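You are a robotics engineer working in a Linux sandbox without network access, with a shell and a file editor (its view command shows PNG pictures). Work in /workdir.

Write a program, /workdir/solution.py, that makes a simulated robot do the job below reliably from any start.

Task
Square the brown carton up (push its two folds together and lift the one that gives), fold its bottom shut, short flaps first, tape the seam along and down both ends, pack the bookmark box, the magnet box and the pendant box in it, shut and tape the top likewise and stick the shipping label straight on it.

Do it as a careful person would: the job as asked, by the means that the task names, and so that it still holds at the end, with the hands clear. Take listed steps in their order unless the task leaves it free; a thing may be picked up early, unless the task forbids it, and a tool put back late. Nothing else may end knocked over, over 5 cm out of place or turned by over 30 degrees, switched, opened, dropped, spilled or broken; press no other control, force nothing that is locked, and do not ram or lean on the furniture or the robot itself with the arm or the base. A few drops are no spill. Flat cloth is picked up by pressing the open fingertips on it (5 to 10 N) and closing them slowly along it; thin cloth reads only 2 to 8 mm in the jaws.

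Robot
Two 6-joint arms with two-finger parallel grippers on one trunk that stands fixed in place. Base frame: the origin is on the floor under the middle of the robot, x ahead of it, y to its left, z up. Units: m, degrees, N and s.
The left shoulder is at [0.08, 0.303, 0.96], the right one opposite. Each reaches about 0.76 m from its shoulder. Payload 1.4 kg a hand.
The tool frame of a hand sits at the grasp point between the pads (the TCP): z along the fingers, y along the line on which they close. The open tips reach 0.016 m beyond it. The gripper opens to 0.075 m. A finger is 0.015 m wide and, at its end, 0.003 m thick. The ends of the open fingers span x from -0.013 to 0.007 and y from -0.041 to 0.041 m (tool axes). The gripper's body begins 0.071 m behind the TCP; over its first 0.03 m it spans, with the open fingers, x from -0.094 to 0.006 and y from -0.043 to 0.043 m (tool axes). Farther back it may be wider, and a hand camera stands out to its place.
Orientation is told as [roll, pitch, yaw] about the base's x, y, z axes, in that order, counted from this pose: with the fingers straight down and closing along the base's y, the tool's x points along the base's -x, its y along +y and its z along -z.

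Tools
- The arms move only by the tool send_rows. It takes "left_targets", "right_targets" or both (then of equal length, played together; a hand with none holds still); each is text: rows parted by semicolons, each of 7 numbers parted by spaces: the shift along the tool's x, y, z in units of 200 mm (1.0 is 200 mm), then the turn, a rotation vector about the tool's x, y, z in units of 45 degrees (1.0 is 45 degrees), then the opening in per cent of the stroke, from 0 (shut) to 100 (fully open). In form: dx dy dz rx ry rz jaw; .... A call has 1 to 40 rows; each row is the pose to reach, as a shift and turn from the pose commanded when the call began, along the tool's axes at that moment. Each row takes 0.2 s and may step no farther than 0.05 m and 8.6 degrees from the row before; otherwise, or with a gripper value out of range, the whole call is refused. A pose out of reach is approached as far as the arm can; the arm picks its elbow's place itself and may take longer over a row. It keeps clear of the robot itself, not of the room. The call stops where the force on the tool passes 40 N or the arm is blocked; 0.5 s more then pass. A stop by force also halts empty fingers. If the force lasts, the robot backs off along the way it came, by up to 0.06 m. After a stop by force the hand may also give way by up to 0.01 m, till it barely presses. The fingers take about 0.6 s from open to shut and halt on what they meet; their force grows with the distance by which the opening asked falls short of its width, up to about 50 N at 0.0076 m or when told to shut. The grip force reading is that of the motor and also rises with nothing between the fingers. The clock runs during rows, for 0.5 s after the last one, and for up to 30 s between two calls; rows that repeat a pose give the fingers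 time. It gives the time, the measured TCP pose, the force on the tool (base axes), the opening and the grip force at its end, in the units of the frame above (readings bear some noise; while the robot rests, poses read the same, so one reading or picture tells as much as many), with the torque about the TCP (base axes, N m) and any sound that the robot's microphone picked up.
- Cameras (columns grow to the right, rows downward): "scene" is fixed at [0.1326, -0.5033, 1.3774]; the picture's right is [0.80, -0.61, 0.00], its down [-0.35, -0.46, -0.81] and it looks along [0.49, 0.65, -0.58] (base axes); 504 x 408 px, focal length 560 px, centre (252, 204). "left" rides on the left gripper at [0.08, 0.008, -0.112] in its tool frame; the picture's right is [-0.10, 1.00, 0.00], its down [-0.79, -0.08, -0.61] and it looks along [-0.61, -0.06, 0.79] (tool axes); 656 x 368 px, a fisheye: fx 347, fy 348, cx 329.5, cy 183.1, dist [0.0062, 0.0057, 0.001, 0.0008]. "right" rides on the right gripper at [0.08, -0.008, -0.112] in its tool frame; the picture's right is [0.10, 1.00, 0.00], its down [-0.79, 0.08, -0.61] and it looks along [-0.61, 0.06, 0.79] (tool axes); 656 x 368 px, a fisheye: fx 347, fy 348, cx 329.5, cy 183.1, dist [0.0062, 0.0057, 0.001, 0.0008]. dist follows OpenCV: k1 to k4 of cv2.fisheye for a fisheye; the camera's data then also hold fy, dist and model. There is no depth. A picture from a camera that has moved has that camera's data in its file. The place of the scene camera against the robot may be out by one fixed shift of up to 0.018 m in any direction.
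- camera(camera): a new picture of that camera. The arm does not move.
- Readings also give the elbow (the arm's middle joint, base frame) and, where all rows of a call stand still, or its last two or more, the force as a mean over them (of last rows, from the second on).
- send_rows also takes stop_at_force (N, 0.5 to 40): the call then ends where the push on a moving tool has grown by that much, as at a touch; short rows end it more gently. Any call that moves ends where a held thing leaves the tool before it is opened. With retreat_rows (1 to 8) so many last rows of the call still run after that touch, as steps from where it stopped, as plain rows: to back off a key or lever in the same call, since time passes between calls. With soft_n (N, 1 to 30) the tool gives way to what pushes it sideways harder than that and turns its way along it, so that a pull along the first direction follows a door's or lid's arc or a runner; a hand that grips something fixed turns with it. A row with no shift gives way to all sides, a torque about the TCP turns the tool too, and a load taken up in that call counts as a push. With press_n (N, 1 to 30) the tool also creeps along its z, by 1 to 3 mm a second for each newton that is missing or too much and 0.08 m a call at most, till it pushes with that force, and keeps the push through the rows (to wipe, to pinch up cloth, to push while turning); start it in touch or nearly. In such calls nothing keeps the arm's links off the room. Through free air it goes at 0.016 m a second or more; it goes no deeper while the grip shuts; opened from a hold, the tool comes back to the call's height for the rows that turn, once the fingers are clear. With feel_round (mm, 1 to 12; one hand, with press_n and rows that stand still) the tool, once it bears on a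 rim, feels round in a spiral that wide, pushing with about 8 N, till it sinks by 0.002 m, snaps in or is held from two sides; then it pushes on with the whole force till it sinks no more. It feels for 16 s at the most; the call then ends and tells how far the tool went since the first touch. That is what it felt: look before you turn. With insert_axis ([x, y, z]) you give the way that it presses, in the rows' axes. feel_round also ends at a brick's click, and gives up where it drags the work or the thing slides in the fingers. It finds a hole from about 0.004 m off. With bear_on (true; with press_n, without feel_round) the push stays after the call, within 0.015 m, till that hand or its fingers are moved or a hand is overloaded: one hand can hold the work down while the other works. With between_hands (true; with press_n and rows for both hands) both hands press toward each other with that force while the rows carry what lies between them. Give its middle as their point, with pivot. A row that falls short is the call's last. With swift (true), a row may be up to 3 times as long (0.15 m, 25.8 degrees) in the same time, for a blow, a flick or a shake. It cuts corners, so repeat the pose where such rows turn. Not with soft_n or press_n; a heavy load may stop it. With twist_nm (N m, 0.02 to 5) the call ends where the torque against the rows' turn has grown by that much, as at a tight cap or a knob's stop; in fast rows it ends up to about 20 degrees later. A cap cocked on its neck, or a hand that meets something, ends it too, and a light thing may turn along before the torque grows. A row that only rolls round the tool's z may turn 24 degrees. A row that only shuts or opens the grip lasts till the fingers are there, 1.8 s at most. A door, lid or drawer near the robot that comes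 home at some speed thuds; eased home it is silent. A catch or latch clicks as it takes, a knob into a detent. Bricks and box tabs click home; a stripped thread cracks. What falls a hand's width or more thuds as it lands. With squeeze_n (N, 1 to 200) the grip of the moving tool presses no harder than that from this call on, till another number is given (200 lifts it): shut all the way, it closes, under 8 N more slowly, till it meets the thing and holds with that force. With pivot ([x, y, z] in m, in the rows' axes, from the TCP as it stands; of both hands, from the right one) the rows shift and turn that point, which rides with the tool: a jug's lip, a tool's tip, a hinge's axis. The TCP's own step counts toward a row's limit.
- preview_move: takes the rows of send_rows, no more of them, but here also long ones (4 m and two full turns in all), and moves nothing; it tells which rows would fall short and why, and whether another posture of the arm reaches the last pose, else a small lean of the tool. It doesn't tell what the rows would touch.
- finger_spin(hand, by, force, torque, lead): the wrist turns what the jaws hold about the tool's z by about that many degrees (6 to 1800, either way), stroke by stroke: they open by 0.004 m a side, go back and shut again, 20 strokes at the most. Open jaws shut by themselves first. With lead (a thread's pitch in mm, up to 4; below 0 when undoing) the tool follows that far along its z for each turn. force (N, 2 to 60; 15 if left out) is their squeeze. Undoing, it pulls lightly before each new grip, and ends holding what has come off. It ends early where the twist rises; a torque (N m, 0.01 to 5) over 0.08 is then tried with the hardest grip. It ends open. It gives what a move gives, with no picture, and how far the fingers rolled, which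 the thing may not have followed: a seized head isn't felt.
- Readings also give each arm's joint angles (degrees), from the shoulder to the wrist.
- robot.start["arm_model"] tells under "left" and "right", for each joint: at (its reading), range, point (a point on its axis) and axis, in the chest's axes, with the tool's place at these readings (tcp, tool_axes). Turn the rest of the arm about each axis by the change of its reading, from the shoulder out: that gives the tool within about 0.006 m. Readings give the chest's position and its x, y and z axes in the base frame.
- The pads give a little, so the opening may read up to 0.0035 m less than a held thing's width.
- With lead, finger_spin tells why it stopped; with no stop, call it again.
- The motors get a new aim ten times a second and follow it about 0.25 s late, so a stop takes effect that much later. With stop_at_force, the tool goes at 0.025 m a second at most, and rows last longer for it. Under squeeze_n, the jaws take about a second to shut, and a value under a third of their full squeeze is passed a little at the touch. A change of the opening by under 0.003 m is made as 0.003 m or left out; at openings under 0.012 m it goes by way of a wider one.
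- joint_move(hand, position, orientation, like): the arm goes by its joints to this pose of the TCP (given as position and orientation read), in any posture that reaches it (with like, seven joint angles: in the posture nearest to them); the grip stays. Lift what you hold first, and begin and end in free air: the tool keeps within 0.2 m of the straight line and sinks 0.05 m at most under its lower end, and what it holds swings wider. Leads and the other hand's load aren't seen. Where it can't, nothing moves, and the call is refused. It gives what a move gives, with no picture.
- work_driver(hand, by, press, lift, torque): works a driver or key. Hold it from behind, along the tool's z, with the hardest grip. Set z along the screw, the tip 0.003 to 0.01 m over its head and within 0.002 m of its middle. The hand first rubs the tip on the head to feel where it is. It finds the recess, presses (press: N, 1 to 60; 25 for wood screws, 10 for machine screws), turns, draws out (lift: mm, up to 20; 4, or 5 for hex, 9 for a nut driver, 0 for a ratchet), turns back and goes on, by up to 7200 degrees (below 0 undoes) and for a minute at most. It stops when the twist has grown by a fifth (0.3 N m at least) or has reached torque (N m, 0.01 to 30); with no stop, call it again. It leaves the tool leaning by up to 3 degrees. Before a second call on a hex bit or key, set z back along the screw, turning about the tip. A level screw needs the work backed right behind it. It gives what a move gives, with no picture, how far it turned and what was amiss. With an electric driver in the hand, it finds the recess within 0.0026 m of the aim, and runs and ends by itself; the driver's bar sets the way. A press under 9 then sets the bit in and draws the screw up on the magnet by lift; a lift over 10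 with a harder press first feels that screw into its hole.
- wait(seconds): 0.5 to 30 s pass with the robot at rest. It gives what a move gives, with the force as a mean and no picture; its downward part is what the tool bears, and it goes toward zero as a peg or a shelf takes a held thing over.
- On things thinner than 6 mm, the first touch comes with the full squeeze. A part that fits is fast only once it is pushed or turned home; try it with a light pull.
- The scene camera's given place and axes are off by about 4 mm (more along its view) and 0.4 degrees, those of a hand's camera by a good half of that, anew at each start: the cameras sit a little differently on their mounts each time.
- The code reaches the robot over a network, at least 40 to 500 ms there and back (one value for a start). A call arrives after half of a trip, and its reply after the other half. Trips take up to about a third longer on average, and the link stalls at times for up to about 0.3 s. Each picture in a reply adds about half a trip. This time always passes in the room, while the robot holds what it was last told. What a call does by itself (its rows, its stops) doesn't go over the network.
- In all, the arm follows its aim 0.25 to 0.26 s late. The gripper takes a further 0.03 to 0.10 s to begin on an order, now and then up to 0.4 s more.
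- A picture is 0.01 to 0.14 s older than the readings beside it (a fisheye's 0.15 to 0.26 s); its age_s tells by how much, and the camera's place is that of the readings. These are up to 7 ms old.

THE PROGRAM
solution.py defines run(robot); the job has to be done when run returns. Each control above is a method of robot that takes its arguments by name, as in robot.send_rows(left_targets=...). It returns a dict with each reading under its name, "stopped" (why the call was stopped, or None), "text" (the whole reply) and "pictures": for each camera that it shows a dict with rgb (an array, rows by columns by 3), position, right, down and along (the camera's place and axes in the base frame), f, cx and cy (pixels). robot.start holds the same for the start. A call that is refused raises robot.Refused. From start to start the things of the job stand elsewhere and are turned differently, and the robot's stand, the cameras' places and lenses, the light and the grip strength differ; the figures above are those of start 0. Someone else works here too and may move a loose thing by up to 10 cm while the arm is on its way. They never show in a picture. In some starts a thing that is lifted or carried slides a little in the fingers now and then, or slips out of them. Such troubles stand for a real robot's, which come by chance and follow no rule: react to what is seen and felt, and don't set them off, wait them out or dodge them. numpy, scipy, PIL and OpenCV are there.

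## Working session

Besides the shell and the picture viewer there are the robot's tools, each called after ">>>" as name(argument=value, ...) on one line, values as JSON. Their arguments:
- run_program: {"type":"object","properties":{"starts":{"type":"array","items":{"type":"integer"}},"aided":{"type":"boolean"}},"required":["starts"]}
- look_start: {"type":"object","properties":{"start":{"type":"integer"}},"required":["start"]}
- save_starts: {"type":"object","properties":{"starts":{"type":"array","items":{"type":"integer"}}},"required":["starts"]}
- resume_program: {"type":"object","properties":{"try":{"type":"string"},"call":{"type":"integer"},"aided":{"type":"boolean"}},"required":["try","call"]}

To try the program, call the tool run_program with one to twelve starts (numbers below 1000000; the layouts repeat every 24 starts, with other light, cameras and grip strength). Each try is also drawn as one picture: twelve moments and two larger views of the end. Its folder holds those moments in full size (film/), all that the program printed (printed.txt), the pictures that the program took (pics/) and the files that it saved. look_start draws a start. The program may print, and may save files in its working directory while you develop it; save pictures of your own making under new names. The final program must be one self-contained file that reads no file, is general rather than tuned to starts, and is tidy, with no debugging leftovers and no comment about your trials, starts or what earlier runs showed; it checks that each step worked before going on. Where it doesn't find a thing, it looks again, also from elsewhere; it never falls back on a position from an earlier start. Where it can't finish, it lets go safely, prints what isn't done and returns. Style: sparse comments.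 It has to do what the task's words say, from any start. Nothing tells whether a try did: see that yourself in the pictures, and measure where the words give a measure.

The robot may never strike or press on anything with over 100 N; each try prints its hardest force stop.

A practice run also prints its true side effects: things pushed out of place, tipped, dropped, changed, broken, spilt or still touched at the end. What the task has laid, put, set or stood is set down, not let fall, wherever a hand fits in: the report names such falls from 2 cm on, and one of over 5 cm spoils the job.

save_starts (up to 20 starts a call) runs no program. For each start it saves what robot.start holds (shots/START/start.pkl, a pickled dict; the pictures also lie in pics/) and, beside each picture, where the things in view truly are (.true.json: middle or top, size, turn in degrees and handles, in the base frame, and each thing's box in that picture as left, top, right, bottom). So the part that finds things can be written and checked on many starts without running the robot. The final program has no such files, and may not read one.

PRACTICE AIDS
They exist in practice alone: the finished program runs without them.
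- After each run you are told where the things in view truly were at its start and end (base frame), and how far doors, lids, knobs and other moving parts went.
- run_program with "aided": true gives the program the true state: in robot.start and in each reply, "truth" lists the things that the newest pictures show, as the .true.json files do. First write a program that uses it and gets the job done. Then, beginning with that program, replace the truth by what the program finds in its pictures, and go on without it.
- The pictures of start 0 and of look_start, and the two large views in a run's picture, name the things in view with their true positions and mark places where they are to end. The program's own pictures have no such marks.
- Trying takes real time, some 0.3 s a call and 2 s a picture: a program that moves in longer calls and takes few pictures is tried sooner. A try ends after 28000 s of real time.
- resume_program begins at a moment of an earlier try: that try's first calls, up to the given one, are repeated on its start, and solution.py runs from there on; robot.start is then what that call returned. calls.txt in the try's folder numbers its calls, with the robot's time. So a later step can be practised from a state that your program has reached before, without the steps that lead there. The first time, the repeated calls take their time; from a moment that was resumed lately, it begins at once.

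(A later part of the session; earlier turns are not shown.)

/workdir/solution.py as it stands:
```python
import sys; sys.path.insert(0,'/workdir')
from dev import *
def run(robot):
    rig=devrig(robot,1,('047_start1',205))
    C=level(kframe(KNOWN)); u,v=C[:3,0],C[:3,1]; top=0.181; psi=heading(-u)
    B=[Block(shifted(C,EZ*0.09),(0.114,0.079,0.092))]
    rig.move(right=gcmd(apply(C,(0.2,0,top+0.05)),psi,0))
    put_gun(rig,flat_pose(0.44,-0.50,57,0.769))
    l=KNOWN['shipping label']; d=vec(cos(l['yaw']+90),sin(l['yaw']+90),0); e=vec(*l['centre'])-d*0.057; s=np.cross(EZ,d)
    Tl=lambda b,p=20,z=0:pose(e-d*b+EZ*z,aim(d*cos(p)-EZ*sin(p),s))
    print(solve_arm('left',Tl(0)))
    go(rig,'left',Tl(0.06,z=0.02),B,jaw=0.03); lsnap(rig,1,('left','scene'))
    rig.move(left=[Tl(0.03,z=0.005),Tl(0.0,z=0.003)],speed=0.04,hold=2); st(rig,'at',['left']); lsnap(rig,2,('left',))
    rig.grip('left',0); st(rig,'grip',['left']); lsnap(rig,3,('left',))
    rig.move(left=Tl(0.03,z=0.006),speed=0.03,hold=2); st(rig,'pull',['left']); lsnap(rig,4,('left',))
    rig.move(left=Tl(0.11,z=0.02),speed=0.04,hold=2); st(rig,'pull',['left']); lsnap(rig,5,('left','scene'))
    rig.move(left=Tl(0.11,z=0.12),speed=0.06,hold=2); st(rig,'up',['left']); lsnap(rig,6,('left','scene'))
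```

View /workdir/v/m.png

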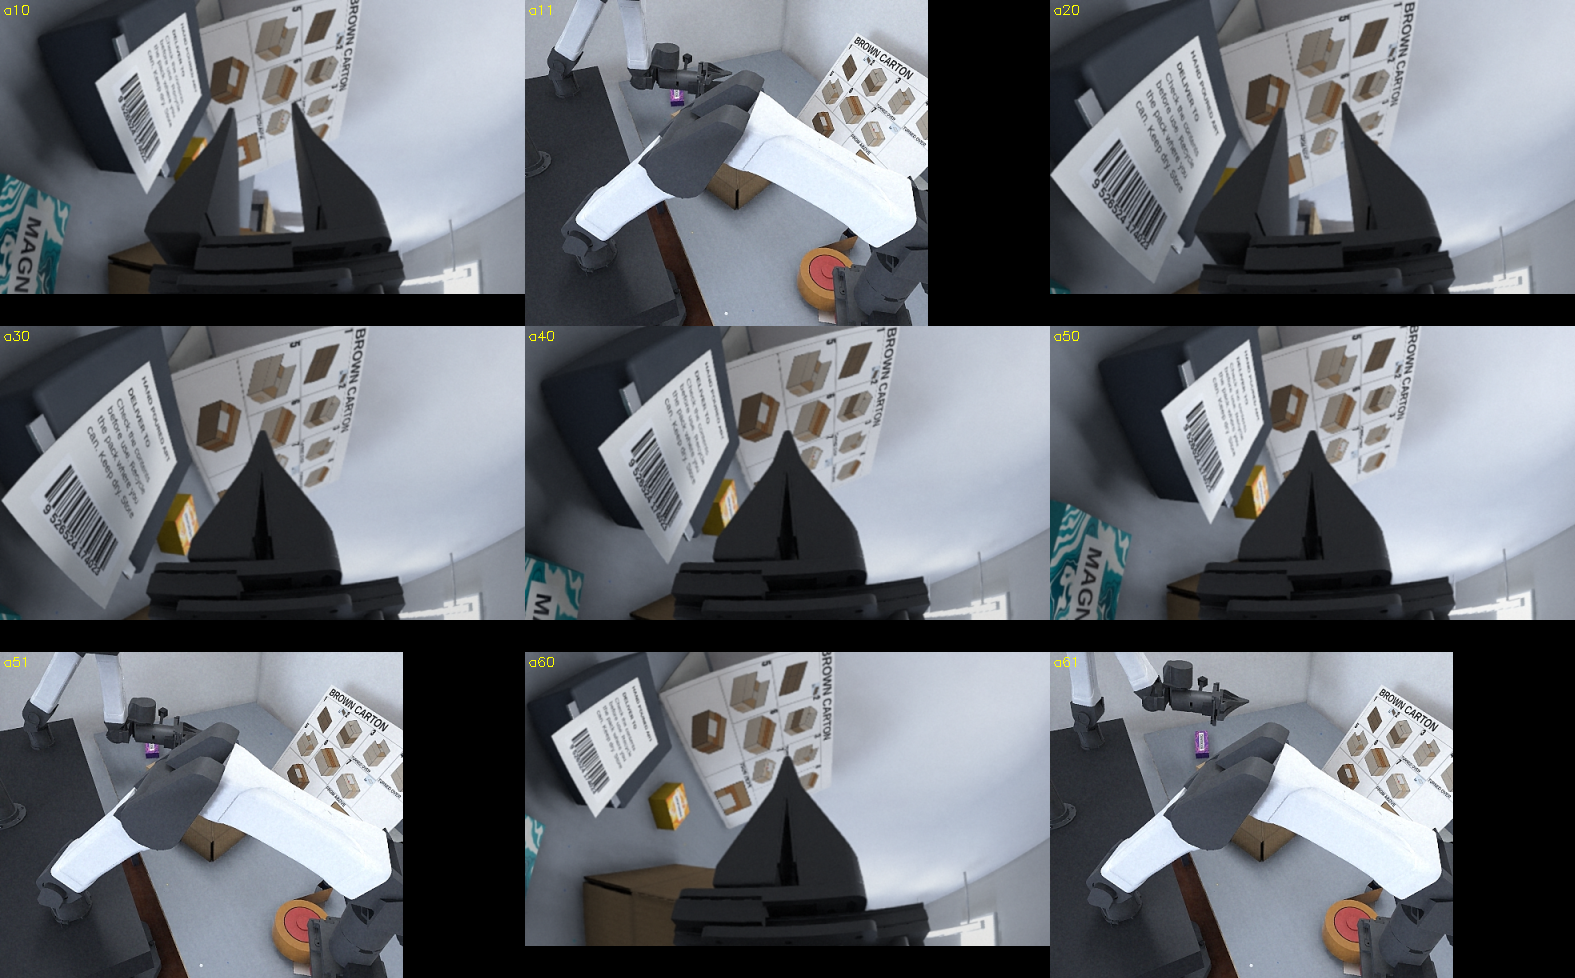

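```bash
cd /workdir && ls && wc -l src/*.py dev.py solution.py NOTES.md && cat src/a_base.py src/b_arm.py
```

```text
NOTES.md
__pycache__
calib_fit.pkl
crop.py
dev.py
lg.sh
mont.py
pics
runs
sh.sh
shots
solution.py
src
start0
t1.py
t2.py
t3.py
t4.py
t5.py
t5b.py
t6.py
t7.py
t8.py
t9.py
v
  113 src/a_base.py
   72 src/b_arm.py
   46 src/c_cam.py
  113 src/d_rig.py
  107 src/e_space.py
  345 dev.py
   17 solution.py
   40 NOTES.md
  853 total
import math

import cv2
import numpy as np
from scipy.optimize import least_squares
from scipy.spatial.transform import Rotation

TABLE = 0.74
EX, EY, EZ = np.eye(3)
DOWN = np.diag([-1.0, 1.0, -1.0])
STROKE = 0.075
HANDS = ("left", "right")


class Failed(Exception):
    pass


# ---------------------------------------------------------------- geometry

def vec(*a):
    return np.array(a, float)


def unit(v):
    v = np.asarray(v, float)
    return v / np.linalg.norm(v)


def norm(v):
    return float(np.linalg.norm(v))


def wrap(deg, period=360.0):
    return (deg + period / 2) % period - period / 2


def sin(deg):
    return math.sin(math.radians(deg))


def cos(deg):
    return math.cos(math.radians(deg))


def heading(v):
    return math.degrees(math.atan2(v[1], v[0]))


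def expm(w):
    return cv2.Rodrigues(np.asarray(w, float))[0]


def logm(R):
    return Rotation.from_matrix(R).as_rotvec()


def rot(axis, deg):
    return expm(unit(axis) * math.radians(deg))


def pose(p=(0, 0, 0), R=None):
    T = np.eye(4)
    T[:3, 3] = p
    if R is not None:
        T[:3, :3] = R
    return T


def flat_pose(x, y, yaw, z=TABLE):
    return pose((x, y, z), rot(EZ, yaw))


def inv(T):
    return pose(-T[:3, :3].T @ T[:3, 3], T[:3, :3].T)


def apply(T, p):
    return np.asarray(p, float) @ T[:3, :3].T + T[:3, 3]


def shifted(T, d):
    return pose(T[:3, 3] + d, T[:3, :3])


def turned(T, point, axis, deg):
    R = rot(axis, deg)
    return pose(point + R @ (T[:3, 3] - point), R @ T[:3, :3])


def blend(A, B, s):
    w = logm(A[:3, :3].T @ B[:3, :3])
    return pose(A[:3, 3] + s * (B[:3, 3] - A[:3, 3]), A[:3, :3] @ expm(s * w))


def gap(A, B):
    c = (np.trace(A[:3, :3].T @ B[:3, :3]) - 1) / 2
    return norm(A[:3, 3] - B[:3, 3]), math.degrees(math.acos(min(1.0, max(-1.0, c))))


def aim(z, x):
    """Tool axes with the fingers along z and the camera's side toward x."""
    z = unit(z)
    x = unit(np.asarray(x, float) - np.dot(x, z) * z)
    return np.column_stack([x, np.cross(z, x), z])


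def from_rpy(rpy):
    return Rotation.from_euler("xyz", rpy, degrees=True).as_matrix() @ DOWN


def to_rpy(R):
    return Rotation.from_matrix(R @ DOWN).as_euler("xyz", degrees=True)
# ---------------------------------------------------------------- arm kinematics

MIRROR = {"left": -1.0, "right": 1.0}
LOW = vec(-148, -88, 2, -88, 2, -118)
HIGH = vec(173, 118, 175, 88, 178, 118)
SHOULDER_Z = 0.96
UPPER, FORE, WRIST = 0.264, math.hypot(0.245, 0.06), 0.074
FORE_BEND = math.atan2(0.245, 0.06)
WRIST_TO_TCP = vec(0.044, 0, 0.1663)
STIFFNESS = vec(300, 300, 300, 13.6, 13.6, 12)


def solve_arm(hand, T):
    """Joint angles for a tool pose and how far (degrees) they stay from the nearest limit."""
    s = MIRROR[hand]
    R = T[:3, :3]
    w = T[:3, 3] - R @ WRIST_TO_TCP - (0.06, -0.3 * s, SHOULDER_Z)
    a1 = math.atan2(w[1], w[0])
    c, n = math.cos(a1), math.sin(a1)
    M = np.array([[c, n, 0], [-n, c, 0], [0, 0, 1]]) @ R @ DOWN
    pitch = math.atan2(M[0, 2], M[2, 2])
    a5 = math.asin(max(-1.0, min(1.0, M[1, 2])))
    a6 = -math.atan2(M[1, 0], M[1, 1])
    r = math.hypot(w[0], w[1]) - 0.02 + WRIST * math.sin(pitch)
    z = w[2] + WRIST * math.cos(pitch)
    d = math.hypot(r, z)
    over = max(0.0, d - (UPPER + FORE - 1e-4))
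    d = max(d - over, 0.03)
    inner = math.acos((UPPER ** 2 + d * d - FORE ** 2) / (2 * UPPER * d))
    bend = math.acos((d * d - UPPER ** 2 - FORE ** 2) / (2 * UPPER * FORE))
    a2 = math.atan2(r, z) - inner
    a3 = bend - FORE_BEND
    q = np.degrees([s * a1, a2, a3, pitch - a2 - a3, s * a5, s * a6]) + (0, 0, 90, 90, 90, 0)
    q[3] = wrap(q[3])
    room = min((q - LOW).min(), (HIGH - q).min(), math.degrees(bend) - 15 - over * 500)
    return q, float(room)


def arm_frames(hand, q):
    """Poses of the upper arm, the forearm, the wrist's first link and the tool."""
    s = MIRROR[hand]
    R = rot(EZ, s * q[0])
    upper = pose(vec(0.06, -0.3 * s, SHOULDER_Z) + R @ (0.02, 0, 0), R @ rot(EY, q[1]))
    fore = upper @ pose((0, 0, UPPER), rot(EY, q[2] - 90))
    wrist = fore @ pose((0.245, 0, 0.06), rot(EY, q[3] - 90))
    R = rot(EX, -s * (q[4] - 90)) @ rot(EZ, -s * q[5]) @ DOWN
    return upper, fore, wrist, wrist @ pose(R @ WRIST_TO_TCP - (0, 0, WRIST), R)


def room(hand, *poses):
    return min(solve_arm(hand, T)[1] for T in poses)


def jacobian(hand, q):
    """Columns: TCP shift (m) and turn (rad) for one radian of each joint."""
    T = arm_frames(hand, q)[-1]
    J = np.zeros((6, 6))
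    for i in range(6):
        U = arm_frames(hand, q + 0.01 * np.eye(6)[i])[-1]
        J[:, i] = np.r_[U[:3, 3] - T[:3, 3], logm(U[:3, :3] @ T[:3, :3].T)] / math.radians(0.01)
    return J


def pushing(hand, T, *loads):
    """The pose to ask for so that the soft arm stays at T while it exerts each (force, point)."""
    wrench = np.zeros(6)
    for load in loads:
        force, point = load if isinstance(load, tuple) else (load, T[:3, 3])
        wrench += np.r_[force, np.cross(point - T[:3, 3], force)]
    q = solve_arm(hand, T)[0]
    give = np.degrees(jacobian(hand, q).T @ wrench / STIFFNESS)
    return arm_frames(hand, q + give)[-1] @ inv(arm_frames(hand, q)[-1]) @ T
```

```bash
cd /workdir && cat src/c_cam.py src/d_rig.py src/e_space.py
```

```text
# ---------------------------------------------------------------- cameras

class View:
    """One picture with its lens and its camera's pose (x right, y down, z along)."""

    def __init__(self, data):
        self.rgb = np.ascontiguousarray(data["rgb"], dtype=np.uint8)
        U, _, V = np.linalg.svd(np.column_stack([data["right"], data["down"], data["along"]]))
        self.T = pose(data["position"], U @ V)
        self.f = vec(data["f"], data.get("fy", data["f"]))
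        self.c = vec(data["cx"], data["cy"])
        self.fisheye = data.get("model") == "fisheye"
        self.dist = np.asarray(data.get("dist", np.zeros(4)), float)
        self.size = self.rgb.shape[1], self.rgb.shape[0]

    def bend(self, t):
        k, t2 = self.dist, t * t
        return t * (1 + t2 * (k[0] + t2 * (k[1] + t2 * (k[2] + t2 * k[3]))))

    def project(self, P, T=None):
        T = self.T if T is None else T
        Q = (np.asarray(P, float) - T[:3, 3]) @ T[:3, :3]
        if self.fisheye:
            r = np.maximum(np.hypot(Q[..., 0], Q[..., 1]), 1e-9)
            scale = self.bend(np.minimum(np.arctan2(r, Q[..., 2]), 1.6)) / r
        else:
            scale = 1 / np.maximum(Q[..., 2], 1e-3)
        return Q[..., :2] * scale[..., None] * self.f + self.c

    def rays(self, uv):
        m = (np.asarray(uv, float) - self.c) / self.f
        r = np.maximum(np.hypot(m[..., 0], m[..., 1]), 1e-9)
        t = r if self.fisheye else np.arctan(r)
        if self.fisheye:
            for _ in range(4):
                t = t + r - self.bend(t)
        d = np.concatenate([m * (np.sin(t) / r)[..., None], np.cos(t)[..., None]], -1)
        return d @ self.T[:3, :3].T

    def on_level(self, uv, z):
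        d = self.rays(uv)
        k = (z - self.T[2, 3]) / np.minimum(d[..., 2], -1e-3)
        return self.T[:3, 3] + d * k[..., None]

    def inside(self, uv, margin=2):
        return ((uv >= margin) & (uv <= np.subtract(self.size, 1 + margin))).all(-1)
# ---------------------------------------------------------------- motion

class Rig:
    """Both arms, moved by absolute poses."""

    def __init__(self, robot):
        self.robot = robot
        self.cmd, self.at, self.read, self.jaw = {}, {}, {}, {}
        self.offset = {h: np.zeros(6) for h in HANDS}
        self.mount = {c: np.eye(4) for c in HANDS + ("scene",)}
        self.take(robot.start)
        for h in HANDS:
            self.cmd[h] = self.at[h].copy()
            self.jaw[h] = self.opening(h)

    def corrected(self, hand, T, sign=1.0):
        """The true pose for a read one, or (sign -1) the pose to ask for."""
        q = solve_arm(hand, T)[0]
        return arm_frames(hand, q + sign * self.offset[hand])[-1] @ inv(arm_frames(hand, q)[-1]) @ T

    def set_offsets(self, hand, offset):
        asked = self.corrected(hand, self.cmd[hand], -1)
        self.offset[hand] = np.array(offset, float)
        self.cmd[hand] = self.corrected(hand, asked)
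        self.take(self.last)

    def take(self, reply):
        if "left_position" in reply:
            self.last = reply
            for h in HANDS:
                self.read[h] = pose(reply[h + "_position"], from_rpy(reply[h + "_orientation"]))
                self.at[h] = self.corrected(h, self.read[h])
        return reply

    def opening(self, hand):
        return float(self.last[hand + "_opening"])

    def force(self, hand):
        return np.array(self.last[hand + "_force"], float)

    def joints(self, hand):
        return np.delete(np.array(self.last[hand + "_joint angles"], float), 2)

    def look(self, camera):
        self.seen = self.robot.camera(camera=camera)
        view = View(self.seen["pictures"][camera])
        view.name, view.given = camera, view.T.copy()
        if camera in HANDS:
            view.read, view.tool, view.jaw = self.read[camera], self.at[camera], self.opening(camera)
            view.T = view.tool @ inv(view.read) @ view.T
        view.T = view.T @ self.mount[camera]
        return view

    def wait(self, seconds):
        self.take(self.robot.wait(seconds=seconds))

    def play(self, tracks, **options):
        """Send per-hand lists of (pose, opening), one entry a row."""
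        n = max(len(t) for t in tracks.values())
        tracks = {h: list(t) + [t[-1]] * (n - len(t)) for h, t in tracks.items()}
        size = math.ceil(n / math.ceil(n / 40))
        for first in range(0, n, size):
            args = {}
            for h, track in tracks.items():
                rows, back = [], inv(self.corrected(h, self.cmd[h], -1))
                for T, jaw in track[first:first + size]:
                    D = back @ self.corrected(h, T, -1)
                    if room(h, self.corrected(h, T, -1)) < 0: print("OUT OF REACH", h, solve_arm(h, T))
                    row = [*D[:3, 3] / 0.2, *np.degrees(logm(D[:3, :3])) / 45, np.clip(jaw / STROKE * 100, 0, 100)]
                    rows.append(" ".join(f"{v:.5f}" for v in row))
                args[h + "_targets"] = "; ".join(rows)
            reply = self.take(self.robot.send_rows(**args, **options))
            for h, track in tracks.items():
                self.cmd[h], self.jaw[h] = track[first:first + size][-1]
            if reply["stopped"]:
                for h in HANDS:
                    self.cmd[h] = self.at[h].copy()
                return reply["stopped"]
        return None

    def move(self, speed=0.12, turn=35.0, hold=0, jaw=None, options=None, **paths):
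        """Lead hands through lists of poses; lists of equal length are kept in step."""
        paths = {h: [self.cmd[h]] + (p if isinstance(p, list) else [p]) for h, p in paths.items()}
        legs = max(len(p) for p in paths.values())
        paths = {h: p + [p[-1]] * (legs - len(p)) for h, p in paths.items()}
        cost = [0.0]
        for i in range(1, legs):
            gaps = np.array([gap(p[i - 1], p[i]) for p in paths.values()])
            cost.append(cost[-1] + max(1e-6, (gaps / (min(speed * 0.2, 0.045), min(turn * 0.2, 8.0))).max()))
        n = max(1, math.ceil(cost[-1]))
        marks = np.interp(np.arange(1, n + 1) * cost[-1] / n, cost, np.arange(legs))
        tracks = {}
        for h, p in paths.items():
            want = jaw.get(h, self.jaw[h]) if isinstance(jaw, dict) else self.jaw[h] if jaw is None else jaw
            tracks[h] = []
            for m in marks:
                i = min(int(m), legs - 2)
                tracks[h].append((blend(p[i], p[i + 1], m - i), want))
            tracks[h] += [tracks[h][-1]] * hold
        return self.play(tracks, **(options or {}))

    def grip(self, hand, width, squeeze=None):
        options = {} if squeeze is None else {"squeeze_n": squeeze}
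        self.play({hand: [(self.cmd[hand], width)] * 3}, **options)
        return self.opening(hand)

    def jump(self, hand, T):
        ask = self.corrected(hand, T, -1)
        q = np.insert(solve_arm(hand, ask)[0], 2, 0.0)
        reply = self.take(self.robot.joint_move(hand=hand, position=ask[:3, 3].tolist(),
                                                orientation=to_rpy(ask[:3, :3]).tolist(), like=q.tolist()))
        self.cmd[hand] = self.at[hand].copy() if reply["stopped"] else T.copy()
        return reply["stopped"]
# ---------------------------------------------------------------- clearance

class Block:
    """An obstacle: a box with its pose and half sizes."""

    def __init__(self, T, half):
        self.T, self.half = T, np.asarray(half, float)

    def distance(self, points):
        d = np.abs((points - self.T[:3, 3]) @ self.T[:3, :3]) - self.half
        return np.linalg.norm(np.maximum(d, 0), axis=-1) + np.minimum(d.max(-1), 0)


def chain(a, b, n):
    return np.linspace(np.asarray(a, float), np.asarray(b, float), n)


def hand_balls(jaw):
    """Balls (x, y, z, radius) in tool axes that cover the hand behind its fingertips."""
    parts = [chain((-0.044, 0, -0.1, 0.03), (-0.044, 0, -0.17, 0.036), 4),
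             chain((0, 0, -0.135, 0.008), (0.08, 0, -0.112, 0.018), 4)]
    for s in (-1, 1):
        inner, outer = s * (jaw / 2 + 0.003), s * (jaw / 2 + 0.017)
        parts += [chain((0.004, inner, -0.005, 0.005), (0.003, outer, -0.058, 0.006), 4),
                  chain((-0.028, inner, -0.005, 0.004), (-0.048, inner, -0.027, 0.004), 2),
                  chain((-0.074, inner, -0.039, 0.004), (-0.102, inner, -0.05, 0.004), 2),
                  chain((-0.025, outer, -0.058, 0.006), (-0.1, outer, -0.058, 0.006), 4),
                  chain((-0.002, s * 0.037, -0.077, 0.009), (-0.088, s * 0.037, -0.077, 0.009), 5)]
    return np.vstack(parts)


def placed(T, balls):
    return np.column_stack([apply(T, balls[:, :3]), balls[:, 3]])


LINK_BALLS = (chain((0, 0, 0.05, 0.048), (0, 0, UPPER, 0.05), 5),
              np.vstack([chain((0, 0, 0.055, 0.048), (0.245, 0, 0.06, 0.042), 6)]),
              chain((0, 0, -0.07, 0.04), (0.06, 0, -0.07, 0.038), 3))


def arm_balls(hand, T, jaw):
    links = arm_frames(hand, solve_arm(hand, T)[0])
    return np.vstack([placed(T, hand_balls(jaw))] + [placed(L, b) for L, b in zip(links, LINK_BALLS)])


def clearance(balls, blocks):
    gaps = [balls[:, 2] - TABLE] + [b.distance(balls[:, :3]) for b in blocks]
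    return float((np.min(gaps, 0) - balls[:, 3]).min())


def apart(a, b):
    d = np.linalg.norm(a[:, None, :3] - b[None, :, :3], axis=-1)
    return float((d - a[:, None, 3] - b[None, :, 3]).min())


def other(hand):
    return HANDS[hand == "left"]


def joint_line(hand, qa, qb, step=4.0):
    n = max(1, math.ceil(np.abs(qb - qa).max() / step))
    return [arm_frames(hand, qa + (qb - qa) * i / n)[-1] for i in range(1, n + 1)]


def free_way(rig, hand, goal, blocks, load=None, jaw=None, margin=0.02):
    """Poses from the hand's place to the goal that keep clear of the blocks and the other arm."""
    jaw = rig.jaw[hand] if jaw is None else jaw
    partner = arm_balls(other(hand), rig.cmd[other(hand)], rig.jaw[other(hand)])

    def gap_at(T):
        balls = np.vstack([arm_balls(hand, T, jaw), placed(T, tip_balls(jaw) if load is None else load)])
        return min(clearance(balls, blocks), apart(balls, partner) - 0.01)

    start = rig.cmd[hand]
    ends = [(T[:3, 3], gap_at(T) - 0.002) for T in (start, goal)]

    def slack(way, floor):
        worst = 1.0
        for T in way:
            need = min([margin] + [g + 0.3 * norm(T[:3, 3] - p) for p, g in ends])
            worst = min(worst, gap_at(T) - need, room(hand, T) * 0.01 + 0.002)
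            if worst < floor:
                break
        return worst

    qa, qb = solve_arm(hand, start)[0], solve_arm(hand, goal)[0]
    lifts = [vec(0, -a, b, 0, 0, 0) for a, b in ((10, 0), (20, 0), (25, 15), (35, 0), (45, 20))]
    plans = [[]] + [via for d in lifts for via in ([(qa + qb) / 2 + d], [qa + d], [qb + d], [qa + d, qb + d])]
    dice = np.random.default_rng(0)
    for _ in range(150):
        plans.append([q + lifts[dice.integers(4)] + dice.normal(0, 18, 6) for q in (qa, qb)])
    best = (-1.0, None)
    for via in plans:
        stops = [qa] + [np.clip(q, LOW + 4, HIGH - 4) for q in via] + [qb]
        way = [T for a, b in zip(stops, stops[1:]) for T in joint_line(hand, a, b)]
        score = slack(way, best[0])
        if score > best[0]:
            best = (score, way)
        if score >= 0:
            break
    if best[0] < -0.6 * margin:
        raise Failed(f"no free way for the {hand} hand")
    return best[1][:-1] + [goal]


def tip_balls(jaw):
    return np.array([(-0.003, s * (jaw / 2 + 0.002), 0.008, 0.008) for s in (-1, 1)])
```

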